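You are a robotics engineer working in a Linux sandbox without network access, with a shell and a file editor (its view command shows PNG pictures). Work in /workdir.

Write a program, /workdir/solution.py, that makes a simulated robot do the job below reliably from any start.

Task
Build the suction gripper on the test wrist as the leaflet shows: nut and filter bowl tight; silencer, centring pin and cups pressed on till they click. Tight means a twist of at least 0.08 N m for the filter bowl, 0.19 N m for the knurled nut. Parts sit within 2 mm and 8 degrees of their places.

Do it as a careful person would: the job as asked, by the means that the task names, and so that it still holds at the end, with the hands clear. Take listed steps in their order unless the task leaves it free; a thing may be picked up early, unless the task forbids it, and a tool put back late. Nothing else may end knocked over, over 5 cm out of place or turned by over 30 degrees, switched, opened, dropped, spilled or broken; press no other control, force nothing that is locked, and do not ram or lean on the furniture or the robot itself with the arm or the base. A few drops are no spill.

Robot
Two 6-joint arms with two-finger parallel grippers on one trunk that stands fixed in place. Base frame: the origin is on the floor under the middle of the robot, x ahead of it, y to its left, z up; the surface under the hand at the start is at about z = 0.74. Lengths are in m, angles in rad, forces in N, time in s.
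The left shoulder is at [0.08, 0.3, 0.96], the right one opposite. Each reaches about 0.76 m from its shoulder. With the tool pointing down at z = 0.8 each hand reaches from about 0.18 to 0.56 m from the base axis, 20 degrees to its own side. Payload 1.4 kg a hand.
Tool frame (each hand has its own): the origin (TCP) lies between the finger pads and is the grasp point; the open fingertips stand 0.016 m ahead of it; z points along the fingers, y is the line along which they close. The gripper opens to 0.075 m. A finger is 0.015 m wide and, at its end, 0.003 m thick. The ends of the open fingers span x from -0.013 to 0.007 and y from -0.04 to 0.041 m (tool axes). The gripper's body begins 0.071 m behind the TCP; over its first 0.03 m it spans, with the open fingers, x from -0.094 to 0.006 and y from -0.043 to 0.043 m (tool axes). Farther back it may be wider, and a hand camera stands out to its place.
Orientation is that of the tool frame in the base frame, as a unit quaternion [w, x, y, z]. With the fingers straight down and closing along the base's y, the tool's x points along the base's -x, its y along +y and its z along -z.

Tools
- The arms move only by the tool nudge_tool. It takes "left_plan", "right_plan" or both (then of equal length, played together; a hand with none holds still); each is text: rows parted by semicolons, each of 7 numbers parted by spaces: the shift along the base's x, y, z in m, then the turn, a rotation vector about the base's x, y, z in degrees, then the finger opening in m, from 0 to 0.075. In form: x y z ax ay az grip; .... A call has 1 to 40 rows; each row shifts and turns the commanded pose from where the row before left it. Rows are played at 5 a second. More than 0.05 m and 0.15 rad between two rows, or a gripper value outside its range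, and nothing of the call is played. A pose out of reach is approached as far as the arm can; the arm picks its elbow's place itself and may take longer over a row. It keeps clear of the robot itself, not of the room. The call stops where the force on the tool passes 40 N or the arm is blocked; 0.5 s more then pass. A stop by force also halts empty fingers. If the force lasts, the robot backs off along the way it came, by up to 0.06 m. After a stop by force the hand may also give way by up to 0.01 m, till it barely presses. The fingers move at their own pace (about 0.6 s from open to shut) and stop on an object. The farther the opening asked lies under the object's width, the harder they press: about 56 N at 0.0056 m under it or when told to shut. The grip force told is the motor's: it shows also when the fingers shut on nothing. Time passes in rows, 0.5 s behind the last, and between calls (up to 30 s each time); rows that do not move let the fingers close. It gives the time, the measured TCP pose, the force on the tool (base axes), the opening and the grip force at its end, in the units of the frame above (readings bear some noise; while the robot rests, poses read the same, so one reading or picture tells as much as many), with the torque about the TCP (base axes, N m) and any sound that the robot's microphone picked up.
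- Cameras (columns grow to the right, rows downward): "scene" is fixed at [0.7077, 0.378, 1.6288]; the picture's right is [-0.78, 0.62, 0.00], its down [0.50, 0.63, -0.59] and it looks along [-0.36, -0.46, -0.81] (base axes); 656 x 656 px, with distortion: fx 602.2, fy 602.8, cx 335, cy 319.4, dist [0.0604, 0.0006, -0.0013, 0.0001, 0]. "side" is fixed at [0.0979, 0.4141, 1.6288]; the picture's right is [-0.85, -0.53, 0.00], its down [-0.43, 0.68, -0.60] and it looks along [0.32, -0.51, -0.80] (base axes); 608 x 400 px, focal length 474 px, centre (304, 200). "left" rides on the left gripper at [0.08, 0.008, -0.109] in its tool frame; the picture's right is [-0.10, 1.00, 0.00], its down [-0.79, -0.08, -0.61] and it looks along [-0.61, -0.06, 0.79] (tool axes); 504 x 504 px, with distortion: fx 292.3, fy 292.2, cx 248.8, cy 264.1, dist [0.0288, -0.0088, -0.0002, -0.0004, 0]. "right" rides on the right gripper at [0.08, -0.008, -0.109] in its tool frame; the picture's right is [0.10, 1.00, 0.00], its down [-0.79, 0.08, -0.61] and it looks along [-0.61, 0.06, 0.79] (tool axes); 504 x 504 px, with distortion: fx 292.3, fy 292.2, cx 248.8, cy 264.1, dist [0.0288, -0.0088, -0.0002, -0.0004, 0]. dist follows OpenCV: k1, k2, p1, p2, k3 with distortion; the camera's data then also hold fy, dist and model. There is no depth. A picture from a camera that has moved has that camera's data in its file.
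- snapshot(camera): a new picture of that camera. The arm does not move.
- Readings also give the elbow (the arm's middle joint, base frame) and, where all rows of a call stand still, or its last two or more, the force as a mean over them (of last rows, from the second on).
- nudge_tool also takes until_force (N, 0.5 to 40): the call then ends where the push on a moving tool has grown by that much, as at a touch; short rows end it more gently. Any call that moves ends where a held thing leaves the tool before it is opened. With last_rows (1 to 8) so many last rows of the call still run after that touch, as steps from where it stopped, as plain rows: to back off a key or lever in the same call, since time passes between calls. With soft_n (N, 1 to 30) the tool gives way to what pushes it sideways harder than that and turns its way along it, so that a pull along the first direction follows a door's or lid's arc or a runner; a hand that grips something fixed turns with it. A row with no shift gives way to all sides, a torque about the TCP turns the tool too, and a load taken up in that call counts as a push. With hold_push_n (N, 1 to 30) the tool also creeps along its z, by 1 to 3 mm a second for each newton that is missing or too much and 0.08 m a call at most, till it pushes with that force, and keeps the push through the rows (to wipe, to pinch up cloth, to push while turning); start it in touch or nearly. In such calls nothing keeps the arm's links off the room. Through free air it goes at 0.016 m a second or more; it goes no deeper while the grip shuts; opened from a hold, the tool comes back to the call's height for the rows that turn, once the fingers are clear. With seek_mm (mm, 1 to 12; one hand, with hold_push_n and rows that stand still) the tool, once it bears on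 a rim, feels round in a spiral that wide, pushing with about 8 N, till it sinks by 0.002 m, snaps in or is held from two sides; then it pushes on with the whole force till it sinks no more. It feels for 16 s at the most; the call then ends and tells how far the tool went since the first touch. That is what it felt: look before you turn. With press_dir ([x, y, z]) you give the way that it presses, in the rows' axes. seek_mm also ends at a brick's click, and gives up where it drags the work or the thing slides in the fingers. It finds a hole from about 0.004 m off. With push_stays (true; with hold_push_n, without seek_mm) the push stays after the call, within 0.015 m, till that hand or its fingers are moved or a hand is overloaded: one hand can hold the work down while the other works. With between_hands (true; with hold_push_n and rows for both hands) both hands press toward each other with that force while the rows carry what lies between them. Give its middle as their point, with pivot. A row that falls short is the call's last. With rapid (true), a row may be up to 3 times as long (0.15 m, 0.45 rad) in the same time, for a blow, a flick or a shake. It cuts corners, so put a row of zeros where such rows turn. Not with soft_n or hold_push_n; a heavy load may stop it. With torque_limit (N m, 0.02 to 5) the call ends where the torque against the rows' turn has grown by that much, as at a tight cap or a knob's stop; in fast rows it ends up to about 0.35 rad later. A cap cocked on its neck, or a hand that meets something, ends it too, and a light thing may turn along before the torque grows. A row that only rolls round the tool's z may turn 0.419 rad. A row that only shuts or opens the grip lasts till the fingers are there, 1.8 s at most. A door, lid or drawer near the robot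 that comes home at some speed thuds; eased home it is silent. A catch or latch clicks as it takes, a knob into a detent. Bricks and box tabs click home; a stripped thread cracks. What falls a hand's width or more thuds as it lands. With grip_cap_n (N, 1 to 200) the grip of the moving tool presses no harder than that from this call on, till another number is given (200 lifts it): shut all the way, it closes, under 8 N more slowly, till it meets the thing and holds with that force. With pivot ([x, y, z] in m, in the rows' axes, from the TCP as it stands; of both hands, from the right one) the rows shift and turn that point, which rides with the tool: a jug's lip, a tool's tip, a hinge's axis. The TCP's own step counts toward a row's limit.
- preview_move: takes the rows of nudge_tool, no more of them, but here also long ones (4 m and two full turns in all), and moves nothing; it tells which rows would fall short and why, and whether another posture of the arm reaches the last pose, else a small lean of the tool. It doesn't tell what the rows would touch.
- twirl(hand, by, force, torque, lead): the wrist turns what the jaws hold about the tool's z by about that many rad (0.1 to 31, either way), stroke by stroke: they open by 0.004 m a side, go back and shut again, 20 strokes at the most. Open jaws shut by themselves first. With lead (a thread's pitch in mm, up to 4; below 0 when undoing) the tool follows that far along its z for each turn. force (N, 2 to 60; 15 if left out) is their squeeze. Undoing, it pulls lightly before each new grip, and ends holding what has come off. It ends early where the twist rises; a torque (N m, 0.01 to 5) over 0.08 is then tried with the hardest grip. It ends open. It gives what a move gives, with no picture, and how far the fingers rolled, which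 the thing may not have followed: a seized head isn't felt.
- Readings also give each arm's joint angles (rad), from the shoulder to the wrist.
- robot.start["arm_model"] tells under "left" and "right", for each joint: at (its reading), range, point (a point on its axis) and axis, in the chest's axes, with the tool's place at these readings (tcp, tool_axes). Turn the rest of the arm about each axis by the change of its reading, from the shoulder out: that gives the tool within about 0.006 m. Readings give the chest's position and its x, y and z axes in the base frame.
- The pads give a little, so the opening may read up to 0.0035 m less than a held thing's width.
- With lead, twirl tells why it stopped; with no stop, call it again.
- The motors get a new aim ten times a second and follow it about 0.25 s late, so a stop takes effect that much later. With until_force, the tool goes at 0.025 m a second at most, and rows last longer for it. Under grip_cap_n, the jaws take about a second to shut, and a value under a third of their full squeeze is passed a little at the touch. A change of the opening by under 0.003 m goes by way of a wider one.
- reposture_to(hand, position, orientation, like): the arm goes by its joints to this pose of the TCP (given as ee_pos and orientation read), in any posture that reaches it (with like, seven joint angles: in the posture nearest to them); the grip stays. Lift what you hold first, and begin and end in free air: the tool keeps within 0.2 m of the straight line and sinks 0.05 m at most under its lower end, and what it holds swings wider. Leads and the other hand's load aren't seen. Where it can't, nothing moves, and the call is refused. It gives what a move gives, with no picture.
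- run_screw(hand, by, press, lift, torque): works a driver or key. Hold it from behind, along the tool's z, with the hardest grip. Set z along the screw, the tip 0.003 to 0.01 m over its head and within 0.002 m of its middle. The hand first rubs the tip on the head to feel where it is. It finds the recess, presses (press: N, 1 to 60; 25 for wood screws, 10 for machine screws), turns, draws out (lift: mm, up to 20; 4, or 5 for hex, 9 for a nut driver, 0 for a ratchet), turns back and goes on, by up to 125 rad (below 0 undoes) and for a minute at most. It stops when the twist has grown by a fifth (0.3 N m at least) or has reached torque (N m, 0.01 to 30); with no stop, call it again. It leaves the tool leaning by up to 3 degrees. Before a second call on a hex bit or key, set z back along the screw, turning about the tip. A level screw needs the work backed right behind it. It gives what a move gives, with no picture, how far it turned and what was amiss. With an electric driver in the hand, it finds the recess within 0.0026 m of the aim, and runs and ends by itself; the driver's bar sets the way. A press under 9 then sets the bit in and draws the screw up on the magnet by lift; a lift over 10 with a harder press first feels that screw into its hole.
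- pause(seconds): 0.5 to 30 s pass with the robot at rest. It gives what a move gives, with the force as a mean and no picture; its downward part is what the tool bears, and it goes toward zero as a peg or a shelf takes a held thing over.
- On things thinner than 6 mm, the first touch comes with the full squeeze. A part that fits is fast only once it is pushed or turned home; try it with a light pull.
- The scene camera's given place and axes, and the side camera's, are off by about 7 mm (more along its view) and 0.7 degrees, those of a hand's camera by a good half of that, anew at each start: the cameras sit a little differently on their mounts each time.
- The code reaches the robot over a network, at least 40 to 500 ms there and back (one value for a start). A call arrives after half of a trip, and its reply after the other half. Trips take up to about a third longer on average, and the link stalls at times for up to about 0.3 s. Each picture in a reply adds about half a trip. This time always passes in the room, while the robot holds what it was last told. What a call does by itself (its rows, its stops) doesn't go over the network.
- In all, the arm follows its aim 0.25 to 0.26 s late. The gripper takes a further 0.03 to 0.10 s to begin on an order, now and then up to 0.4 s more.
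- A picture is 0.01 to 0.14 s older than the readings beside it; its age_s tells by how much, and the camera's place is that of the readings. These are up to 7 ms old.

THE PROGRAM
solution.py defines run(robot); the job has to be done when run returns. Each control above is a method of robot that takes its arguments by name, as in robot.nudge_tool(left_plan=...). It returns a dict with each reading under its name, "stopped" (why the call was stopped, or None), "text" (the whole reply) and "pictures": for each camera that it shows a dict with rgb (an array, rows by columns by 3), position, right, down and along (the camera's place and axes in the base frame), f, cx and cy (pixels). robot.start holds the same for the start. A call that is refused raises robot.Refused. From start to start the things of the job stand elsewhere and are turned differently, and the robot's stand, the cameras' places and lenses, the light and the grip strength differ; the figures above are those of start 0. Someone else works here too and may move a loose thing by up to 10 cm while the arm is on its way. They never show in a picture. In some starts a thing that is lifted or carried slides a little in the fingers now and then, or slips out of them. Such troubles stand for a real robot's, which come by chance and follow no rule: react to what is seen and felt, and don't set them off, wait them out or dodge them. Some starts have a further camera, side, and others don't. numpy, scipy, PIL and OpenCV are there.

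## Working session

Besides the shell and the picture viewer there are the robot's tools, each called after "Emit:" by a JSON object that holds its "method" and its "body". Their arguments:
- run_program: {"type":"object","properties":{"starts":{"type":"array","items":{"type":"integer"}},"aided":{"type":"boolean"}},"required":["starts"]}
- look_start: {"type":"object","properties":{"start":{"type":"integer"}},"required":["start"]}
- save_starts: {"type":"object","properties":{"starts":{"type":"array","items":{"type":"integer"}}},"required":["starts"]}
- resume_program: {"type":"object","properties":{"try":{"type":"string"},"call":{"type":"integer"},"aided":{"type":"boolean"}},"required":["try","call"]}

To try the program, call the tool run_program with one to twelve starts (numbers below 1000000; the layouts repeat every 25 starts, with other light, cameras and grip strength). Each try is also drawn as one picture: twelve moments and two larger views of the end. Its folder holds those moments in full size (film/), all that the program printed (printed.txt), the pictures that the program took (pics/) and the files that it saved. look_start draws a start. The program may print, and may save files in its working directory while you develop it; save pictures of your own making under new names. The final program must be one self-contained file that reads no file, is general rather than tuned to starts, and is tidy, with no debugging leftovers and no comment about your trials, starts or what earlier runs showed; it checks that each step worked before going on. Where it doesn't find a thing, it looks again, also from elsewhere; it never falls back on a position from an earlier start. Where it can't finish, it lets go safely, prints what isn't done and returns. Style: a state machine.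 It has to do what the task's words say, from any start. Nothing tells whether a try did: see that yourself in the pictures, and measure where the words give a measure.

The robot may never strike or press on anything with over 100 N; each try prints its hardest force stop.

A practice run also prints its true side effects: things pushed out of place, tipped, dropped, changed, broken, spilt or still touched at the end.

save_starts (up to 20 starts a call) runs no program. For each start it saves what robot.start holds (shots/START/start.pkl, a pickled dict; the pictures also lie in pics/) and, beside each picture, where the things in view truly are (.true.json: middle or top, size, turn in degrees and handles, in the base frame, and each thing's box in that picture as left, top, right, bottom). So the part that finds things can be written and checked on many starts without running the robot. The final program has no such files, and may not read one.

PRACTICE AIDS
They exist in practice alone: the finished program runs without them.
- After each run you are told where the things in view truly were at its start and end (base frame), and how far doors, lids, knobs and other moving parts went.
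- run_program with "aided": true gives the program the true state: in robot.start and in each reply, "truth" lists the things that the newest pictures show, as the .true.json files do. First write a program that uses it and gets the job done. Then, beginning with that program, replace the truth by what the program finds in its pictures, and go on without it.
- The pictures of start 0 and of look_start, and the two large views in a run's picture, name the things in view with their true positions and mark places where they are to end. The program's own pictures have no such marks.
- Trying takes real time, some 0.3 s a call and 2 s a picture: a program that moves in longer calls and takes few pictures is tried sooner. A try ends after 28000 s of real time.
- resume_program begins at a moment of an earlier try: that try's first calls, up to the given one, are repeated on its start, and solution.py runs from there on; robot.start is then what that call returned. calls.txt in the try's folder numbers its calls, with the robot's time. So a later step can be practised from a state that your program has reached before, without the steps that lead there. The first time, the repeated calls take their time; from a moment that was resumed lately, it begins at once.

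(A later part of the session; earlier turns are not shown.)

```bash
cd /workdir && cat src/70_plan.py
```

```text
# ---------------------------------------------------------------- planning grasps and ways

DOWNWARD = np.diag([-1.0, 1.0, -1.0])
PAD = np.array([-1.0, 0.0, 10.0]) * MM
TIPS = np.c_[[FINGER_FAR[0], FINGER_NEAR[0]], [0, 0], [FINGER_Z[0]] * 2] * MM
OVERHANGS = np.array([(-0.095, 0, -0.06, 1), (0.107, 0, -0.1, 1)])
TIP_CLEARANCE = 1.5 * MM
FINGER_GAPS = ((7 * MM, 0.0), (4 * MM, 1.0))
RELEASE_GAP = 3 * MM
HOVER = 0.04
SIGHT = unit(np.array([-0.3, 0.0, 1.0]))
SNAG_REACH = np.r_[0.025, 0.025, 0.2, [14 * DEG] * 3]
RELAY_COST, EASY, FAR_FROM_DONE = 0.3, 2.0, 12.0


def grasp_frame(yaw, tilt, height):
    """The tool in a part's frame. With the part upright, the lowest corner of the fingers is at height."""
    axes = rotation(UP * yaw) @ rotation((0, -tilt, 0)) @ DOWNWARD
    return frame(UP * (height - ((TIPS - PAD) @ axes.T)[:, 2].min()) - axes @ PAD, axes)


class Obstacles:
    """What the hand and its load must keep clear of, as things stand now. Things not yet seen may be unseen high.
    Snags are tool poses at which something has gone wrong."""

    def __init__(self, world, wrist, without=(), unseen=0.0, further=(), snags=()):
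        self.table, self.snags = world.table.pose[2, 3] + unseen, snags
        self.bodies = [(body.shape, body.pose) for body in world.things()
                       if body not in without and not isinstance(body.parent, Hand)] + list(further)
        self.middles = np.array([apply(pose, shape.middle) for shape, pose in self.bodies]).reshape(-1, 3)
        self.sizes = np.array([shape.size for shape, _ in self.bodies])
        self.tops = [apply(pose, shape.corners)[:, 2].max() for shape, pose in self.bodies]
        self.wrist = wrist.pose[:3, 3] if wrist else None

    def room(self, points):
        """Distance of points from the neighbouring station."""
        if self.wrist is None:
            return 1.0
        _, y, z = (points - self.wrist).T
        return np.maximum(0.45 - y, z - 0.08).min()

    def gap(self, shape, pose, enough=0.02, floor=0.0):
        """Distance of the shape at this pose from the nearest obstacle. For fingertips the table is lower by floor."""
        corners = apply(pose, shape.corners)
        lowest = corners[:, 2].min()
        gap = min(enough, (corners[:, 2] + floor * (shape.corners[:, 2] > -0.02)).min() - self.table, self.room(corners))
        back = inverse(pose)
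        near = shape.distance(apply(back, self.middles)) - self.sizes if self.bodies else []
        for (other, place), top, distance in zip(self.bodies, self.tops, near):
            if distance < gap and lowest - top < gap:
                gap = min(gap, shape.distance(apply(back @ place, other.skin)).min(),
                          other.distance(apply(inverse(place), corners)).min())
        return gap


def way_gap(arm, obstacles, first, last, opening):
    """The least distance from obstacles along a straight joint move; it may be as near as at either end."""
    ends = arm.chain.pose(np.array([first, last]))
    count = int(np.linalg.norm(base_step(*ends) * (1, 1, 1, 0.13, 0.13, 0.13)) / 0.014) + 3
    path = np.linspace(first, last, count)
    gaps = np.minimum(arm.chain.trunk_gap(path) + 0.012, 0.03)
    for k, pose in enumerate(arm.hand.poses_at(path)):
        gaps[k] = obstacles.gap(hand_shape(round(opening / MM)), pose, gaps[k])
        if arm.load:
            gaps[k] = obstacles.gap(arm.load.kind.shape, pose @ arm.load.local, gaps[k])
    return gaps


def find_way(arm, obstacles, goal, opening):
    """Joint stations that lead to the goal clear of everything, by as short a detour as will do."""
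    def detours(joints):
        pose = arm.chain.pose(joints)
        inward = unit((arm.chain.root - pose[:3, 3]) * (1, 1, 0))
        found = [(0.0, joints)]
        for lift, pull in itertools.product((0.03, 0.06, 0.1, 0.14, 0.19, 0.24), (0, 0.025, 0.06, 0.12, 0.2)):
            station, room = arm.chain.solve(shifted(pose, UP * lift + inward * pull))
            if room > JOINT_ROOM:
                found.append((lift + 0.7 * pull, station))
        return found

    @functools.lru_cache(None)
    def shortfall(first, last):
        gaps = way_gap(arm, obstacles, np.array(first), np.array(last), opening)
        wanted = np.full(len(gaps), 0.022)
        ramp = 0.002 * np.arange(len(gaps)) - 0.002
        if first == here:
            wanted = np.minimum(wanted, gaps[0] + ramp)
        if last == there:
            wanted = np.minimum(wanted, gaps[-1] + ramp[::-1])
        return max(0.0, (wanted - gaps).max())

    here, there = tuple(arm.joints), tuple(goal)
    pairs = sorted(itertools.product(detours(arm.joints), detours(goal)), key=lambda pair: pair[0][0] + pair[1][0])
    best = (np.inf, None)
    for (_, first), (_, second) in pairs:
        stations = list(dict.fromkeys([here, tuple(first), tuple(second), there]))
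        legs = list(zip(stations, stations[1:]))
        worst = 0.0
        for leg in legs[:1] + legs[:0:-1]:
            if worst < best[0]:
                worst = max(worst, shortfall(*leg))
        if worst < best[0]:
            best = (worst, [np.array(station) for station in stations[1:]])
        if worst == 0:
            break
    return best


def reach_cost(arm, poses, rise):
    """What it costs the arm to take each tool pose and to rise from it; infinite where it can't."""
    poses = np.asarray(poses)
    joints, room = arm.hand.solve(poses)
    raised = poses.copy()
    raised[..., 2, 3] += rise
    room = np.minimum(room, arm.hand.solve(raised)[1])
    cost = 0.25 * joints[..., 5] ** 2 + 0.5 * (joints[..., 4] - np.pi / 2) ** 2 + 0.04 / np.maximum(room, 0.01)
    cost = cost + 3 * np.maximum(np.abs(joints[..., 0]) - 0.9, 0)
    over_table = (poses[..., 2, :] @ OVERHANGS.T).min(-1) > TABLE
    return np.where((room > JOINT_ROOM + 0.02) & over_table, cost, np.inf)


def best_view(arms, obstacles, point, distance, turn=0.0):
    """The arm (rather the first) and tool pose for a look at the point, from about turn off the arm's own side."""
    choices = []
    for rank, arm in enumerate(arms):
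        bearing = np.arctan2(*(point - arm.chain.root)[1::-1])
        turns, tilts = (grid.ravel() * DEG for grid in np.meshgrid(np.arange(-90, 91, 15), np.arange(-10, 41, 5)))
        poses = np.tile(np.eye(4), (len(turns), 1, 1))
        poses[:, :3, :3] = turn_about(2, bearing + turns) @ turn_about(1, -tilts) @ DOWNWARD
        poses[:, :3, 3] = point - poses[:, :3, :3] @ (arm.mount[:3, 3] + distance * SIGHT)
        costs = reach_cost(arm, poses, 0.0) + ((tilts - 0.25) / 0.3) ** 2 + 3 * (turns - turn) ** 2 + 0.5 * rank
        choices += [(cost, arm, pose) for cost, pose in zip(costs, poses) if cost < np.inf]
    for _, arm, pose in sorted(choices, key=lambda choice: choice[0]):
        if obstacles.gap(hand_shape(round(arm.opening / MM)), pose, 0.03) > 0.02:
            return arm, pose
    return None, None


@functools.lru_cache(None)
def standing_grasps(kind):
    """Candidate grasps of a standing part, as tool poses in its frame, and their costs."""
    yaws = np.arange(0, 2 * np.pi - 0.1, kind.square or 15 * DEG)
    choices = list(itertools.product(yaws, range(-20, 51, 5), enumerate(kind.heights)))
    return (np.array([grasp_frame(yaw, tilt * DEG, height) for yaw, tilt, (_, height) in choices]),
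            np.array([((tilt - 12) / 22) ** 2 + 0.8 * rank for _, tilt, (rank, _) in choices]))


def lying_grasps(kind, pose):
    """The same for a round part on its side: the fingers close level and end just over the table."""
    up, floor = pose[2, :3], apply(pose, kind.shape.corners)[:, 2].min()
    grasps, costs = [], []
    for side, tilt in itertools.product((-1, 1), np.arange(-45, 51, 5) * DEG):
        grasp = grasp_frame(np.arctan2(-side * up[1], -side * up[0]), tilt + side * lean_of(pose), kind.heights[0])
        lack = floor + TIP_CLEARANCE - apply(pose @ grasp, TIPS)[:, 2].min()
        grasps.append(shifted(grasp, max(lack, 0) * up * (1, 1, 0) / (up[:2] @ up[:2])))
        costs.append(((tilt - 5 * DEG) / (45 * DEG)) ** 2)
    return np.array(grasps), np.array(costs)


def grasps_of(kind, pose):
    return standing_grasps(kind) if stands(pose) else lying_grasps(kind, pose)


def alike(kind, pose):
    """The poses that look the same as this one."""
    return np.array([pose @ frame(yaw=yaw) for yaw in np.arange(0, 2 * np.pi - 0.1, kind.period or 15 * DEG)])


def cramp(obstacles, kind, pose, gap, floor=0.012):
    """A cost for how near the hand, opened round a part, comes to other things; infinite if too near."""
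    clear = obstacles.gap(hand_shape(round((kind.width + 2 * gap) / MM)), pose, 0.01, floor)
    snags = sum(np.linalg.norm(base_step(snag, pose) / SNAG_REACH) < 1 for snag in obstacles.snags)
    return (0.01 - clear) * 150 + 1.5 * snags if clear > 0.001 else np.inf


class Move:
    """One carry of a part: by which arm, with what grasp and opening, to what pose, and whether that is its seat."""

    def __init__(self, cost=np.inf, arm=None, grasp=None, opening=None, goal=None):
        self.cost, self.arm, self.grasp, self.opening, self.goal, self.home = cost, arm, grasp, opening, goal, False


class Carry:
    """Plans how to move one part, from the table or as a hand holds it."""

    def __init__(self, arms, obstacles, part):
        self.arms, self.obstacles, self.kind, self.start = arms, obstacles, part.kind, part.pose
        self.holder = next((arm for arm in arms if arm.load is part), None)
        if self.holder:
            self.grasps = inverse(part.local)[None]
            self.costs = [np.array([0.0 if arm is self.holder else np.inf]) for arm in arms]
        else:
            self.grasps, costs = grasps_of(part.kind, part.pose)
            self.costs = [costs + reach_cost(arm, part.pose @ self.grasps, HOVER) for arm in arms]
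        self.taking = functools.lru_cache(None)(self.taking)

    def taking(self, index):
        """What it costs to get the fingers round the part with a grasp, and their opening."""
        if self.holder:
            return 0.0, None
        return min((cramp(self.obstacles, self.kind, self.start @ self.grasps[index], gap) + extra,
                    min(self.kind.width + 2 * gap, WIDE_OPEN)) for gap, extra in FINGER_GAPS)

    def least(self):
        """The cost of the cheapest grasp."""
        costs, best = np.min(self.costs, axis=0), np.inf
        for g in np.argsort(costs):
            if costs[g] < best:
                best = min(best, costs[g] + self.taking(g)[0])
        return best

    def to(self, goals, rise, extras=0.0, limit=np.inf):
        """The cheapest move to one of the goals, each of which costs extras more."""
        totals = np.full((len(self.arms), len(self.grasps), len(goals)), np.inf)
        for arm, costs, total in zip(self.arms, self.costs, totals):
            able = costs < limit
            if able.any():
                total[able] = costs[able, None] + extras + reach_cost(arm, goals @ self.grasps[able, None], rise)
        best, checks = Move(limit), 0
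        for index in np.argsort(totals, axis=None):
            a, g, k = np.unravel_index(index, totals.shape)
            if totals[a, g, k] >= best.cost or checks > 250:
                break
            cost = totals[a, g, k] + self.taking(g)[0]
            if cost < best.cost:
                cost, checks = cost + cramp(self.obstacles, self.kind, goals[k] @ self.grasps[g], RELEASE_GAP), checks + 1
            if cost < best.cost:
                best = Move(cost, self.arms[a], self.grasps[g], self.taking(g)[1], goals[k])
        return best

    def stops(self, rest):
        """Poses on the table with room for the part, and a cost for how crowded each is."""
        obstacles, round_ = self.obstacles, stands(rest) and not self.kind.period
        x, y = np.meshgrid(np.arange(-0.21, 0.03, 0.02), np.arange(-0.32, 0.33, 0.02))
        spots = np.c_[x.ravel(), y.ravel(), 0 * x.ravel()] + np.r_[obstacles.wrist[:2], obstacles.table]
        clear = np.min([shape.distance(apply(inverse(pose), spots + UP * 0.005)) for shape, pose in obstacles.bodies], 0)
        clear = np.minimum(clear, np.hypot(x, y).ravel() - 0.09)
        clear -= self.kind.shape.radius if stands(rest) else 2 * self.kind.shape.size
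        free = clear > min(0.012, np.sort(clear)[-3])
        yaws = [0.0] if round_ else np.arange(0, (self.kind.period or 2 * np.pi) - 0.1, 15 * DEG)
        return (np.array([frame(spot, yaw=yaw) @ rest for spot in spots[free] for yaw in yaws]),
                np.repeat(25 * np.maximum(0.045 - clear[free], 0), len(yaws)))

    def ranked_stops(self, rest, goals, rise):
        """The best places to set the part down, with the cost of the move from there to one of the goals."""
        grasps, costs = grasps_of(self.kind, rest)
        stops, crowding = self.stops(rest)
        onward = np.full(len(stops), FAR_FROM_DONE)
        for arm in self.arms:
            placing = costs[:, None] + reach_cost(arm, goals @ grasps[:, None], rise)
            for g, k in enumerate(placing.argmin(1)):
                if placing[g, k] < onward.max():
                    cost = placing[g, k] + cramp(self.obstacles, self.kind, goals[k] @ grasps[g], RELEASE_GAP)
                    onward = np.minimum(onward, cost + reach_cost(arm, stops @ grasps[g], HOVER))
        extras = onward + crowding + RELAY_COST
        keep = np.argsort(extras)[:500]
        if stands(rest):
            turns = alike(self.kind, np.eye(4))[::1 if self.kind.period else 2]
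        else:
            level = np.arctan2(*rest[1, 1::-1]) - np.arctan2(*self.grasps[0, 1::-1, 1])
            turns = np.array([frame(yaw=level), frame(yaw=level + np.pi)])
        return (stops[keep, None] @ turns).reshape(-1, 4, 4), np.repeat(extras[keep], len(turns))

    def best(self, goals, rise, may_seat):
        """The next move toward one of the goals: straight there, to a stop on the table, or for want of that to one
        where the part lies on its side."""
        move = self.to(goals, rise) if may_seat else Move()
        move.home = True
        for rest in self.kind.rests:
            if move.cost > EASY:
                stops, extras = self.ranked_stops(rest, goals, rise)
                relay = self.to(stops, HOVER, extras, move.cost)
                move, goals, rise = relay if relay.arm else move, stops[::5], HOVER
            if move.arm:
                break
        return move
```

```bash
cd /workdir && export OMP_NUM_THREADS=1 OPENBLAS_NUM_THREADS=1 && (time timeout 400 python dev/mock.py 21) 2>&1 | tail -20; grep -E "=====" /tmp/mock/log.txt | cut -c1-110 | tail -30
```

```text
  File "/workdir/dev/mock.py", line 55
    S.SEAT_SLACK=1
IndentationError: unexpected indent

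real	0m0.091s
user	0m0.063s
sys	0m0.024s
274 359.5 ===== check True [ 0.  0. 91.  0.  0.  0.]
274 359.5 ===== choose approach stem home cost 0.7 right psi 25 [0.594, -0.497, 0.74]
284 371.9 ===== carry stem home cost 0.1 right psi 24
299 389.8 ===== check True [ 0.  0. 91.  0.  0. -0.]
299 389.8 ===== choose approach stem home cost 0.5 right psi 10 [0.258, -0.255, 0.74]
309 400.4 ===== carry stem home cost 0.1 right psi 10
324 417.9 ===== check True [ 0.  0. 91.  0.  0. -0.]
324 417.9 ===== choose approach plat home cost 2.0 right psi 25 [0.541, -0.014, 0.74]
334 429.9 ===== carry plat home cost 1.3 right psi 24
353 451.2 ===== check True [  0.    0.  104.4   0.    0.    0. ]
353 451.2 ===== choose approach nut home cost 1.4 right psi 29 [0.604, -0.133, 0.74]
363 463.6 ===== carry nut home cost 0.3 right psi 29
380 483.2 ===== check True [  0.   0. 112.   0.   0.  -0.]
407 537.0 ===== choose approach pin home cost 1.2 right psi 10 [0.373, -0.363, 0.74]
417 548.8 ===== carry pin home cost 1.1 right psi 10
432 565.5 ===== check True [  0.   0. 135.   0.   0.  -0.]
432 565.5 ===== choose approach cup home cost 1.1 right psi 29 [0.439, -0.11, 0.74]
442 577.5 ===== carry cup home cost 0.3 right psi 29
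460 600.3 ===== check True [  0.    0.  125.5   0.    0.   -0. ]
460 600.3 ===== choose approach cup home cost 0.3 right psi 14 [0.386, -0.272, 0.74]
470 612.7 ===== carry cup home cost 0.2 right psi 15
485 630.6 ===== check True [  0.    0.  125.5   0.    0.    0. ]
485 630.6 ===== choose approach cup home cost 0.4 right psi 14 [0.3, -0.453, 0.74]
495 643.2 ===== carry cup home cost 0.2 right psi 15
510 660.7 ===== check True [  0.    0.  125.5   0.    0.   -0. ]
510 660.7 ===== choose approach cup home cost 0.3 right psi 14 [0.3, -0.513, 0.74]
520 673.1 ===== carry cup home cost 0.1 right psi 14
535 690.8 ===== check True [  0.    0.  125.5   0.    0.    0. ]
535 690.8 ===== choose g  
536 693.5 ===== finish 18
```

```bash
cd /workdir && export OMP_NUM_THREADS=1 OPENBLAS_NUM_THREADS=1 && sed -i 's/^     S.SEAT_SLACK=1/    S.SEAT_SLACK=1/' dev/mock.py && rm /tmp/mock/log.txt; (time timeout 500 python dev/mock.py 21) 2>&1 | tail -20; grep -E "=====" /tmp/mock/log.txt | cut -c1-110 | tail -12; grep -c TROUBLE /tmp/mock/log.txt; cat dev/rec.py
```

```text
The suction gripper is built.
calls 603 sim 746.6 cpu 51

real	0m54.547s
user	0m51.687s
sys	0m0.893s
497 627.7 ===== check True [  0.   0. 126.   0.   0.  -0.]
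497 627.7 ===== choose approach cup home cost 0.4 right psi 20 [0.386, -0.272, 0.74]
507 638.5 ===== carry cup home cost 0.1 right psi 19
532 665.3 ===== check True [  0.   0. 126.   0.   0.   0.]
532 665.3 ===== choose approach cup home cost 0.4 right psi 14 [0.3, -0.453, 0.74]
542 677.1 ===== carry cup home cost 0.2 right psi 15
567 703.3 ===== check True [  0.   0. 126.   0.   0.  -0.]
567 703.3 ===== choose approach cup home cost 0.3 right psi 10 [0.3, -0.513, 0.74]
577 714.9 ===== carry cup home cost 0.1 right psi 9
602 741.9 ===== check True [  0.   0. 126.   0.   0.   0.]
602 741.9 ===== choose g  
603 746.6 ===== finish 18
0

import pickle as _pk, time as _tm
np.set_printoptions(precision=2,suppress=True,linewidth=200)
class Recorder:
    def __init__(s,robot):
        s._r=robot; s.start=robot.start; s.Refused=robot.Refused; s.n=0; s.time=robot.start['time']; s.truth=robot.start.get('truth')
        s._f=open('rec.pkl','wb'); _pk.dump(('start',{},robot.start),s._f)
    def __getattr__(s,name):
        def call(**k):
            r=getattr(s._r,name)(**k); s.n+=1; s.time=r.get('time',s.time); s.truth=r.get('truth',s.truth)
            _pk.dump((name,k,r),s._f); s._f.flush(); return r
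        return call
_run=run
def run(robot):
    global REC,LOG
    REC=robot if type(robot).__name__=='Replay' else Recorder(robot); LOG=open('log.txt','w'); t=_tm.process_time()
    try: _run(REC)
    except Exception:
        import traceback; traceback.print_exc(file=LOG); print('CRASH',traceback.format_exc()[-200:])
    finally: print('calls',REC.n,'sim',REC.time,'cpu',round(_tm.process_time()-t)); LOG.close()
def log(*a):
    print(REC.n,REC.time,*a,file=LOG,flush=True)
```

Emit:
{"method": "run_program", "body": {"starts": [46,42,34,38,45,33,41,47], "aided": true}}

```text
start 46: the program ran to its end; ended at 1132 s after 549 calls; force stops 0; side effects: none; picture: runs/024_start46/film.png
truly, at the start (base frame, m): coupling middle [0.35, -0.099, 0.749], turned -78.0 degrees; ejector body middle [0.292, -0.194, 0.762], turned -175.0 degrees; nozzle cartridge middle [0.468, -0.31, 0.755], turned -53.0 degrees; filter element middle [0.54, -0.089, 0.75], turned -61.0 degrees; manifold middle [0.34, 0.089, 0.746], turned -45.0 degrees; keeper plate middle [0.541, -0.014, 0.744], turned 85.0 degrees; cup stem middle [0.37, -0.46, 0.762], turned -21.0 degrees; cup stem middle [0.269, -0.439, 0.762], turned -7.0 degrees; cup stem middle [0.594, -0.497, 0.762], turned 144.0 degrees; cup stem middle [0.258, -0.255, 0.762], turned -94.0 degrees; silencer middle [0.463, -0.47, 0.754], turned -6.0 degrees; filter bowl middle [0.61, -0.433, 0.757], turned -87.0 degrees; knurled nut middle [0.604, -0.133, 0.751], turned 109.0 degrees; centring pin middle [0.373, -0.363, 0.752], turned 77.0 degrees; suction cup middle [0.439, -0.11, 0.751], turned 70.0 degrees; suction cup middle [0.386, -0.272, 0.751], turned 33.0 degrees
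truly, at the end (base frame, m): coupling middle [0.493, -0.203, 0.805], turned -92.0 degrees; ejector body middle [0.493, -0.203, 0.829], turned -92.0 degrees; nozzle cartridge middle [0.49, -0.259, 0.83], turned 31.0 degrees; filter element middle [0.496, -0.147, 0.845], turned -80.0 degrees; manifold middle [0.493, -0.203, 0.835], turned -92.0 degrees; keeper plate middle [0.493, -0.203, 0.849], turned 89.0 degrees; cup stem middle [0.518, -0.229, 0.854], turned 55.0 degrees; cup stem middle [0.519, -0.178, 0.854], turned 64.0 degrees; cup stem middle [0.467, -0.228, 0.854], turned 173.0 degrees; cup stem middle [0.468, -0.177, 0.854], turned -119.0 degrees; silencer middle [0.491, -0.259, 0.843], turned 29.0 degrees; filter bowl middle [0.495, -0.147, 0.846], turned -39.0 degrees; knurled nut middle [0.493, -0.203, 0.871], turned 134.0 degrees; centring pin middle [0.373, -0.363, 0.752], turned 77.0 degrees; suction cup middle [0.439, -0.11, 0.751], turned 70.0 degrees; suction cup middle [0.386, -0.272, 0.751], turned 33.0 degrees
Giving up: a place is out of reach.
Not done: knurled nut (not tight), centring pin, suction cup, suction cup, suction cup, suction cup
calls 549 sim 1131.6 cpu 240

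start 42: the program ran to its end; ended at 1302 s after 616 calls; force stops 0; side effects: none; picture: runs/024_start42/film.png
truly, at the start (base frame, m): coupling middle [0.315, 0.222, 0.749], turned -20.0 degrees; ejector body middle [0.477, 0.134, 0.762], turned -153.0 degrees; nozzle cartridge middle [0.33, -0.247, 0.755], turned -167.0 degrees; filter element middle [0.252, -0.013, 0.75], turned 148.0 degrees; manifold middle [0.391, 0.022, 0.746], turned 170.0 degrees; keeper plate middle [0.456, 0.274, 0.744], turned 175.0 degrees; cup stem middle [0.443, -0.309, 0.762], turned 166.0 degrees; cup stem middle [0.381, -0.186, 0.762], turned -144.0 degrees; cup stem middle [0.463, -0.163, 0.762], turned -88.0 degrees; cup stem middle [0.304, -0.31, 0.762], turned -39.0 degrees; silencer middle [0.458, -0.208, 0.754], turned 19.0 degrees; filter bowl middle [0.618, -0.14, 0.757], turned 6.0 degrees; knurled nut middle [0.598, 0.066, 0.751], turned 179.0 degrees; centring pin middle [0.656, -0.281, 0.752], turned -34.0 degrees; suction cup middle [0.328, -0.172, 0.751], turned 85.0 degrees; suction cup middle [0.287, -0.255, 0.751], turned -12.0 degrees
truly, at the end (base frame, m): coupling middle [0.493, -0.003, 0.805], turned -92.0 degrees; ejector body middle [0.493, -0.003, 0.829], turned -93.0 degrees; nozzle cartridge middle [0.49, -0.059, 0.83], turned -163.0 degrees; filter element middle [0.495, 0.052, 0.845], turned -172.0 degrees; manifold middle [0.303, -0.002, 0.746], turned 149.0 degrees; keeper plate middle [0.456, 0.274, 0.744], turned 175.0 degrees; cup stem middle [0.443, -0.309, 0.762], turned 166.0 degrees; cup stem middle [0.381, -0.186, 0.762], turned -144.0 degrees; cup stem middle [0.463, -0.163, 0.762], turned -88.0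 degrees; cup stem middle [0.304, -0.31, 0.762], turned -39.0 degrees; silencer middle [0.49, -0.059, 0.843], turned 43.0 degrees; filter bowl middle [0.496, 0.053, 0.846], turned 41.0 degrees; knurled nut middle [0.598, 0.066, 0.751], turned 179.0 degrees; centring pin middle [0.656, -0.281, 0.752], turned -34.0 degrees; suction cup middle [0.328, -0.172, 0.751], turned 85.0 degrees; suction cup middle [0.287, -0.255, 0.751], turned -12.0 degrees
Giving up: the manifold couldn't be fitted.
Not done: manifold, cup stem, cup stem, cup stem, cup stem, keeper plate, knurled nut, centring pin, suction cup, suction cup, suction cup, suction cup
calls 616 sim 1301.9 cpu 236

start 34: the program ran to its end; ended at 1862 s after 848 calls; force stops 0; side effects: none; picture: runs/024_start34/film.png
truly, at the start (base frame, m): coupling middle [0.279, -0.218, 0.749], turned -41.0 degrees; ejector body middle [0.528, -0.067, 0.762], turned -159.0 degrees; nozzle cartridge middle [0.324, -0.597, 0.755], turned 147.0 degrees; filter element middle [0.232, -0.528, 0.75], turned 116.0 degrees; manifold middle [0.244, -0.068, 0.746], turned 14.0 degrees; keeper plate middle [0.387, -0.086, 0.744], turned -36.0 degrees; cup stem middle [0.533, -0.327, 0.762], turned 74.0 degrees; cup stem middle [0.365, -0.179, 0.762], turned 99.0 degrees; cup stem middle [0.355, -0.43, 0.762], turned 4.0 degrees; cup stem middle [0.513, -0.45, 0.762], turned 1.0 degrees; silencer middle [0.379, -0.551, 0.754], turned -112.0 degrees; filter bowl middle [0.266, -0.665, 0.757], turned -170.0 degrees; knurled nut middle [0.396, -0.246, 0.751], turned -95.0 degrees; centring pin middle [0.228, -0.319, 0.752], turned -11.0 degrees; suction cup middle [0.549, -0.507, 0.751], turned -47.0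 degrees; suction cup middle [0.54, -0.375, 0.751], turned 171.0 degrees
truly, at the end (base frame, m): coupling middle [0.443, -0.353, 0.804], turned -92.0 degrees; ejector body middle [0.443, -0.353, 0.829], turned -93.0 degrees; nozzle cartridge middle [0.44, -0.409, 0.83], turned -172.0 degrees; filter element middle [0.446, -0.297, 0.845], turned 146.0 degrees; manifold middle [0.443, -0.353, 0.835], turned 86.0 degrees; keeper plate middle [0.443, -0.353, 0.848], turned -94.0 degrees; cup stem middle [0.466, -0.38, 0.853], turned 30.0 degrees; cup stem middle [0.419, -0.326, 0.853], turned 97.0 degrees; cup stem middle [0.415, -0.376, 0.853], turned 29.0 degrees; cup stem middle [0.47, -0.33, 0.853], turned 29.0 degrees; silencer middle [0.44, -0.409, 0.843], turned -101.0 degrees; filter bowl middle [0.446, -0.297, 0.846], turned -126.0 degrees; knurled nut middle [0.443, -0.353, 0.863], turned 87.0 degrees; centring pin middle [0.443, -0.353, 0.889], turned 40.0 degrees; suction cup middle [0.466, -0.38, 0.878], turned -39.0 degrees; suction cup middle [0.419, -0.326, 0.878], turned 90.0 degrees
The suction gripper is built.
calls 848 sim 1862.1 cpu 353

start 38: the program ran to its end; ended at 2375 s after 1135 calls; force stops 0; side effects: none; picture: runs/024_start38/film.png
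truly, at the start (base frame, m): coupling middle [0.334, -0.071, 0.749], turned -134.0 degrees; ejector body middle [0.36, 0.186, 0.762], turned -7.0 degrees; nozzle cartridge middle [0.598, 0.025, 0.755], turned 131.0 degrees; filter element middle [0.61, -0.059, 0.75], turned 135.0 degrees; manifold middle [0.353, 0.338, 0.746], turned 105.0 degrees; keeper plate middle [0.552, 0.187, 0.744], turned -80.0 degrees; cup stem middle [0.239, -0.194, 0.762], turned -121.0 degrees; cup stem middle [0.402, -0.214, 0.762], turned -143.0 degrees; cup stem middle [0.464, -0.162, 0.762], turned 18.0 degrees; cup stem middle [0.576, -0.274, 0.762], turned -4.0 degrees; silencer middle [0.245, 0.133, 0.754], turned -93.0 degrees; filter bowl middle [0.3, -0.262, 0.757], turned -171.0 degrees; knurled nut middle [0.46, 0.312, 0.751], turned 52.0 degrees; centring pin middle [0.679, -0.313, 0.752], turned -161.0 degrees; suction cup middle [0.406, -0.003, 0.751], turned 12.0 degrees; suction cup middle [0.358, -0.178, 0.751], turned 105.0 degrees
truly, at the end (base frame, m): coupling middle [0.493, -0.003, 0.804], turned -91.0 degrees; ejector body middle [0.493, -0.003, 0.829], turned -91.0 degrees; nozzle cartridge middle [0.492, -0.059, 0.83], turned 140.0 degrees; filter element middle [0.494, 0.053, 0.845], turned 147.0 degrees; manifold middle [0.493, -0.003, 0.835], turned 88.0 degrees; keeper plate middle [0.493, -0.003, 0.848], turned -92.0 degrees; cup stem middle [0.52, 0.022, 0.853], turned -126.0 degrees; cup stem middle [0.469, 0.024, 0.853], turned -126.0 degrees; cup stem middle [0.518, -0.029, 0.853], turned 31.0 degrees; cup stem middle [0.467, -0.027, 0.853], turned 9.0 degrees; silencer middle [0.492, -0.059, 0.843], turned -137.0 degrees; filter bowl middle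 [0.494, 0.053, 0.846], turned -166.0 degrees; knurled nut middle [0.493, -0.003, 0.863], turned -83.0 degrees; centring pin middle [0.493, -0.003, 0.889], turned -109.0 degrees; suction cup middle [0.467, -0.027, 0.878], turned 26.0 degrees; suction cup middle [0.469, 0.024, 0.878], turned 146.0 degrees
The suction gripper is built.
calls 1135 sim 2375.1 cpu 468

start 45: the program ran to its end; ended at 1771 s after 894 calls; force stops 0; side effects: none; picture: runs/024_start45/film.png
truly, at the start (base frame, m): coupling middle [0.564, 0.282, 0.749], turned 100.0 degrees; ejector body middle [0.377, 0.225, 0.762], turned -95.0 degrees; nozzle cartridge middle [0.34, -0.02, 0.755], turned -55.0 degrees; filter element middle [0.321, 0.122, 0.75], turned -78.0 degrees; manifold middle [0.504, 0.178, 0.746], turned -22.0 degrees; keeper plate middle [0.466, 0.312, 0.744], turned -97.0 degrees; cup stem middle [0.526, -0.324, 0.766], turned -6.0 degrees; cup stem middle [0.444, -0.234, 0.762], turned -171.0 degrees; cup stem middle [0.42, 0.118, 0.762], turned -37.0 degrees; cup stem middle [0.485, 0.101, 0.762], turned 98.0 degrees; silencer middle [0.377, -0.2, 0.754], turned 32.0 degrees; filter bowl middle [0.626, -0.291, 0.757], turned 161.0 degrees; knurled nut middle [0.414, -0.129, 0.751], turned 46.0 degrees; centring pin middle [0.323, -0.278, 0.752], turned 138.0 degrees; suction cup middle [0.262, -0.112, 0.751], turned 103.0 degrees; suction cup middle [0.27, 0.029, 0.751], turned -172.0 degrees
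truly, at the end (base frame, m): coupling middle [0.493, -0.003, 0.805], turned -92.0 degrees; ejector body middle [0.493, -0.003, 0.829], turned -93.0 degrees; nozzle cartridge middle [0.49, -0.059, 0.83], turned -58.0 degrees; filter element middle [0.495, 0.053, 0.845], turned -61.0 degrees; manifold middle [0.493, -0.003, 0.835], turned 87.0 degrees; keeper plate middle [0.395, 0.134, 0.744], turned 59.0 degrees; cup stem middle [0.466, -0.027, 0.854], turned 21.0 degrees; cup stem middle [0.517, -0.03, 0.854], turned -147.0 degrees; cup stem middle [0.469, 0.024, 0.854], turned -57.0 degrees; cup stem middle [0.52, 0.021, 0.854], turned 121.0 degrees; silencer middle [0.491, -0.059, 0.843], turned 43.0 degrees; filter bowl middle [0.495, 0.053, 0.846], turned -158.0 degrees; knurled nut middle [0.414, -0.129, 0.751], turned 46.0 degrees; centring pin middle [0.323, -0.278, 0.752], turned 138.0 degrees; suction cup middle [0.262, -0.112, 0.751], turned 103.0 degrees; suction cup middle [0.27, 0.029, 0.751], turned -172.0 degrees
Giving up: the keeper plate couldn't be fitted.
Not done: keeper plate, knurled nut, centring pin, suction cup, suction cup, suction cup, suction cup
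calls 894 sim 1771.1 cpu 374

start 33: the program ran to its end; ended at 1797 s after 938 calls; force stops 0; side effects: none; picture: runs/024_start33/film.png
truly, at the start (base frame, m): coupling middle [0.295, 0.145, 0.749], turned -125.0 degrees; ejector body middle [0.467, 0.1, 0.762], turned -53.0 degrees; nozzle cartridge middle [0.286, -0.441, 0.755], turned 179.0 degrees; filter element middle [0.581, -0.439, 0.75], turned 134.0 degrees; manifold middle [0.345, 0.032, 0.746], turned 177.0 degrees; keeper plate middle [0.313, -0.069, 0.744], turned -154.0 degrees; cup stem middle [0.402, -0.462, 0.762], turned 55.0 degrees; cup stem middle [0.315, -0.373, 0.762], turned -11.0 degrees; cup stem middle [0.337, -0.247, 0.762], turned -1.0 degrees; cup stem middle [0.581, -0.271, 0.762], turned -14.0 degrees; silencer middle [0.39, -0.035, 0.754], turned 153.0 degrees; filter bowl middle [0.49, -0.09, 0.757], turned -165.0 degrees; knurled nut middle [0.456, -0.345, 0.751], turned -52.0 degrees; centring pin middle [0.264, -0.251, 0.752], turned 87.0 degrees; suction cup middle [0.344, -0.157, 0.751], turned -137.0 degrees; suction cup middle [0.263, -0.183, 0.751], turned -45.0 degrees
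truly, at the end (base frame, m): coupling middle [0.493, -0.203, 0.804], turned -92.0 degrees; ejector body middle [0.493, -0.203, 0.829], turned -92.0 degrees; nozzle cartridge middle [0.491, -0.259, 0.83], turned -127.0 degrees; filter element middle [0.495, -0.147, 0.845], turned -179.0 degrees; manifold middle [0.493, -0.203, 0.835], turned 89.0 degrees; keeper plate middle [0.493, -0.203, 0.848], turned 179.0 degrees; cup stem middle [0.468, -0.177, 0.853], turned 100.0 degrees; cup stem middle [0.518, -0.229, 0.853], turned 33.0 degrees; cup stem middle [0.519, -0.178, 0.853], turned -12.0 degrees; cup stem middle [0.467, -0.228, 0.853], turned -12.0 degrees; silencer middle [0.491, -0.259, 0.843], turned 127.0 degrees; filter bowl middle [0.495, -0.147, 0.846], turned 136.0 degrees; knurled nut middle [0.493, -0.203, 0.863], turned -148.0 degrees; centring pin middle [0.493, -0.203, 0.889], turned 47.0 degrees; suction cup middle [0.519, -0.178, 0.878], turned -168.0 degrees; suction cup middle [0.468, -0.177, 0.878], turned -130.0 degrees
The suction gripper is built.
calls 938 sim 1797.0 cpu 324

start 41: the program ran to its end; ended at 2309 s after 1034 calls; force stops 0; side effects: none; picture: runs/024_start41/film.png
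truly, at the start (base frame, m): coupling middle [0.333, 0.235, 0.749], turned -170.0 degrees; ejector body middle [0.348, 0.372, 0.762], turned -28.0 degrees; nozzle cartridge middle [0.455, -0.041, 0.755], turned 85.0 degrees; filter element middle [0.394, 0.24, 0.75], turned 134.0 degrees; manifold middle [0.326, 0.067, 0.746], turned -17.0 degrees; keeper plate middle [0.589, 0.274, 0.744], turned 176.0 degrees; cup stem middle [0.581, 0.116, 0.762], turned -63.0 degrees; cup stem middle [0.253, -0.203, 0.762], turned 96.0 degrees; cup stem middle [0.407, 0.176, 0.762], turned -130.0 degrees; cup stem middle [0.587, 0.042, 0.762], turned -36.0 degrees; silencer middle [0.632, -0.221, 0.754], turned -16.0 degrees; filter bowl middle [0.43, 0.005, 0.757], turned 164.0 degrees; knurled nut middle [0.525, 0.403, 0.751], turned 146.0 degrees; centring pin middle [0.391, -0.181, 0.752], turned -21.0 degrees; suction cup middle [0.348, -0.041, 0.751], turned 54.0 degrees; suction cup middle [0.34, -0.129, 0.751], turned -62.0 degrees
truly, at the end (base frame, m): coupling middle [0.493, 0.097, 0.804], turned -92.0 degrees; ejector body middle [0.493, 0.097, 0.829], turned -93.0 degrees; filter element middle [0.496, 0.153, 0.845], turned 111.0 degrees; manifold middle [0.493, 0.097, 0.835], turned -92.0 degrees; keeper plate middle [0.493, 0.097, 0.848], turned 178.0 degrees; cup stem middle [0.468, 0.124, 0.853], turned -1.0 degrees; cup stem middle [0.467, 0.073, 0.854], turned 77.0 degrees; cup stem middle [0.519, 0.122, 0.853], turned -148.0 degrees; cup stem middle [0.518, 0.071, 0.853], turned -81.0 degrees; silencer middle [0.491, 0.041, 0.843], turned 17.0 degrees; filter bowl middle [0.496, 0.153, 0.846], turned 125.0 degrees; knurled nut middle [0.493, 0.097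, 0.863], turned 13.0 degrees; centring pin middle [0.493, 0.097, 0.889], turned 30.0 degrees; suction cup middle [0.519, 0.122, 0.878], turned 120.0 degrees; suction cup middle [0.518, 0.071, 0.878], turned -20.0 degrees; suction cup middle [0.467, 0.073, 0.878], turned 152.0 degrees
The suction gripper is built.
calls 1034 sim 2309.1 cpu 456

start 47: the program ran to its end; ended at 2896 s after 1403 calls; force stops 0; side effects: none; picture: runs/024_start47/film.png
truly, at the start (base frame, m): coupling middle [0.346, 0.051, 0.749], turned 105.0 degrees; ejector body middle [0.391, 0.182, 0.762], turned 96.0 degrees; nozzle cartridge middle [0.576, 0.024, 0.755], turned -101.0 degrees; filter element middle [0.304, -0.089, 0.75], turned 117.0 degrees; manifold middle [0.295, 0.258, 0.746], turned -135.0 degrees; keeper plate middle [0.541, 0.207, 0.744], turned -89.0 degrees; cup stem middle [0.615, 0.022, 0.762], turned -150.0 degrees; cup stem middle [0.419, -0.191, 0.762], turned 42.0 degrees; cup stem middle [0.592, -0.057, 0.762], turned -156.0 degrees; cup stem middle [0.389, -0.261, 0.762], turned 67.0 degrees; silencer middle [0.412, 0.03, 0.754], turned -88.0 degrees; filter bowl middle [0.517, 0.102, 0.757], turned 41.0 degrees; knurled nut middle [0.572, 0.122, 0.751], turned 43.0 degrees; centring pin middle [0.605, -0.275, 0.752], turned 48.0 degrees; suction cup middle [0.377, -0.307, 0.751], turned 131.0 degrees; suction cup middle [0.442, -0.105, 0.751], turned 65.0 degrees
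truly, at the end (base frame, m): coupling middle [0.493, -0.003, 0.804], turned -92.0 degrees; ejector body middle [0.493, -0.003, 0.829], turned -93.0 degrees; filter element middle [0.496, 0.053, 0.845], turned 144.0 degrees; manifold middle [0.493, -0.003, 0.835], turned -92.0 degrees; keeper plate middle [0.493, -0.003, 0.848], turned -92.0 degrees; cup stem middle [0.518, -0.029, 0.853], turned -82.0 degrees; cup stem middle [0.52, 0.022, 0.853], turned 68.0 degrees; cup stem middle [0.469, 0.024, 0.853], turned -158.0 degrees; cup stem middle [0.467, -0.027, 0.853], turned 77.0 degrees; silencer middle [0.49, -0.059, 0.843], turned -139.0 degrees; filter bowl middle [0.496, 0.053, 0.845], turned -49.0 degrees; knurled nut middle [0.493, -0.003, 0.863], turned -75.0 degrees; centring pin middle [0.493, -0.003, 0.889], turned 36.0 degrees; suction cup middle [0.377, -0.307, 0.751], turned 131.0 degrees; suction cup middle [0.442, -0.105, 0.751], turned 65.0 degrees; suction cup middle [0.328, -0.018, 0.751], turned 21.0 degrees
Giving up: the centring pin wasn't found.
Not done: centring pin, suction cup, suction cup, suction cup, suction cup
calls 1403 sim 2895.5 cpu 736
```

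```bash
cd /workdir; for s in 46 42 34 38 45 33 41 47; do echo "== $s"; grep -E "TROUBLE|BUG|# slid|check False|# forget.*True" runs/024_start$s/log.txt | cut -c1-100 | sed 's/=====//' | awk '{printf "%s | ", $0} END {print ""}' | sed 's/  */ /g' | cut -c1-1500; done
```

```text
== 46
537 1109.3 TROUBLE a place is out of reach | 539 1114.6 TROUBLE a place is out of reach | 540 1116.1 TROUBLE a place is out of reach | 541 1117.7 TROUBLE a place is out of reach | 542 1119.2 TROUBLE a place is out of reach | 543 1120.7 TROUBLE a place is out of reach | 544 1122.2 TROUBLE a place is out of reach | 545 1123.8 TROUBLE a place is out of reach | 546 1125.3 TROUBLE a place is out of reach | 547 1126.9 TROUBLE a place is out of reach | 548 1128.4 TROUBLE a place is out of reach | 548 1128.4 TROUBLE abandon | 
== 42
192 445.1 # slid bowl [-1.9 0.1 -1.1 0. 0.1 0. ] True | 332 786.2 # slid mani [-1.8 -0.1 1.4 -0.3 -9.9 -0.7] True | 352 823.1 # slid mani [-1.2 -0. 1.7 0. -9. -0.3] True | 372 859.3 # slid mani [-1. -0.1 1.3 0.1 -6.9 -0.1] True | 394 898.8 # slid mani [-1.1 -0.1 1.9 0.1 -9.9 -0.2] True | 419 944.2 # slid mani [-1.6 -0. 1.7 0.1 -9.9 -0.2] True | 441 983.7 # slid mani [-1.1 -0. 1.8 0.2 -9.1 -0.5] True | 463 1023.0 # slid mani [-1.8 -0. 1.2 -0.3 -8.5 -0.3] True | 483 1058.5 # slid mani [-1. -0. 1.7 0.1 -8.8 -0.1] True | 503 1094.7 # slid mani [-1. -0. 1.7 0.2 -8.2 -0.2] True | 523 1130.3 # slid mani [-1.3 -0. 1.6 0.2 -9.2 -0. ] True | 543 1165.7 # slid mani [-0.8 -0. 2.1 0.1 -9.4 0. ] True | 565 1205.3 # slid mani [-0.6 0.1 1.7 -0.4 -6.7 -0.3] True | 585 1241.7 # slid mani [-1.9 -0. 0.4 0.2 -6.6 -0.1] True | 605 1277.5 # slid mani [-0.9 0. 2. 0.1 -9.8 0. ] True | 615 1295.9 TROUBLE abandon | 
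== 34
175 378.9 # slid bowl [ 1.1 -0.3 -2.8 1.4 -0.9 -0.3] True | 298 670.7 # slid mani [ 2.8 0.1 -1.9 -1. 11. -0.7] True | 714 1589.9 # slid pin [ 0.1 -0. 0.1 -0.4 0.1 4.9] True | 804 1774.0 # slid cup [-0.5 -0.6 1.4 0.8 -3.2 -0.2] True | 834 1834.3 # slid cup [-0. 0.2 -0. 2.3 0. 9.2] True | 
== 38
219 479.6 # slid cart [-2.7 0. -0.8 0.1 -3.1 -0.1] True | 250 551.6 TROUBLE the filter bowl has shifted in the fingers | 358 812.3 # slid sile [-0. 0. 0. -0.8 0. -3.1] True | 446 991.9 # slid stem [-4. 0.2 -3. -0.1 -6.4 -0.3] True | 1087 2269.3 # slid cup [-1.7 -0.1 -0.9 0.2 -0.2 -0.1] True | 1089 2275.8 # slid cup [0. 0.1 0. 2. 0. 4. ] True | 1091 2279.7 # slid cup [ 0.7 0.3 -1.4 -0.1 4.3 0.1] True | 
== 45
74 166.9 TROUBLE stopped in row 9 (left hand): the held thing left the tool; the commanded pos | 75 168.2 # forget coup [0.541, 0.245, 0.8] True | 464 950.6 # slid mani [-2. 0.1 -0.8 -0. -0. 0.3] True | 481 987.5 TROUBLE the hand doesn't get down to the manifold | 494 1016.0 # slid mani [-3.4 0.8 -5.2 0.2 1.1 0. ] True | 496 1020.3 # slid mani [-1.5 -0.5 2.2 -0.3 -1.3 -0.9] True | 513 1049.7 TROUBLE the hand doesn't get down to the manifold | 587 1212.6 # forget stem [0.42, 0.119, 0.739] True | 630 1291.7 # slid stem [-1.8 -0. -0.6 0.3 0.4 -0.1] True | 688 1392.3 # slid plat [-6.3 0.9 -3.1 -1.5 1.8 0. ] True | 690 1397.1 # slid plat [-1.2 -0.6 2.2 1.3 -2. -0.8] True | 705 1427.4 TROUBLE the hand doesn't get down to the keeper plate | 719 1458.0 TROUBLE stopped in row 7 (left hand): the held thing left the tool; the commanded p | 720 1459.3 # forget plat [0.419, 0.122, 0.781] True | 732 1485.5 TROUBLE the hand doesn't get down to the keeper plate | 737 1493.1 TROUBLE the right arm fell short | 745 1505.6 TROUBLE the hand doesn't get down to the keeper plate | 778 1569.2 #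 slid plat [-5.9 0.7 -1.2 -1.3 1.7 0.4] True | 818 1636.0 # slid plat [-5.1 0.1 0.2 -0. 0.2 -0.5] True | 861 1711.4 # slid plat [-8.8 0.1 0.1 0.1 -0.1 -1.5] True | 883 1748.7 # slid plat [-6.8 0.8 -2.2 -1.4 1.6 0.3] True | 885 1753.2 # slid plat [-0.9 -0.6 1.7 1. -1.7 -0.6] True | 893 1766.6 TROUBLE abandon | 
== 33
196 384.4 # slid cart [ 0.8 -0. -4.9 -0.2 4.9 0. ] True | 216 409.6 # slid cart [-2. 0. -1.9 0.2 -2.7 -0. ] True | 
== 41
98 233.7 # slid body [ 0.5 -0.2 2. 0.5 -0.7 -0.3] True | 118 282.4 TROUBLE the filter element isn't where it was | 119 285.4 # forget elem [0.394, 0.241, 0.739] True | 382 851.0 # slid stem [-0.9 0.2 1. -0. -3.1 0. ] True | 965 2166.3 # slid cup [-0. 0. -0. -1.3 -0.1 -3.2] True | 1018 2272.3 # slid cup [ 0.1 -0. 0. 2.3 -0. 3.7] True | 
== 47
197 403.8 # slid cart [-1.9 0.1 -0.4 0.2 -3.1 -0.1] True | 401 824.6 # slid mani [-1.3 0.2 1.5 -0.1 -9. 1. ] True | 421 854.3 # slid mani [-1.7 0.1 1.6 0. -9.5 0.2] True | 544 1085.9 TROUBLE the hand doesn't get down to the cup stem | 1321 2719.6 TROUBLE the centring pin isn't where it was | 1322 2722.6 # forget pin [0.494, 0.0, 0.876] True | 1402 2890.6 TROUBLE abandon | 
```

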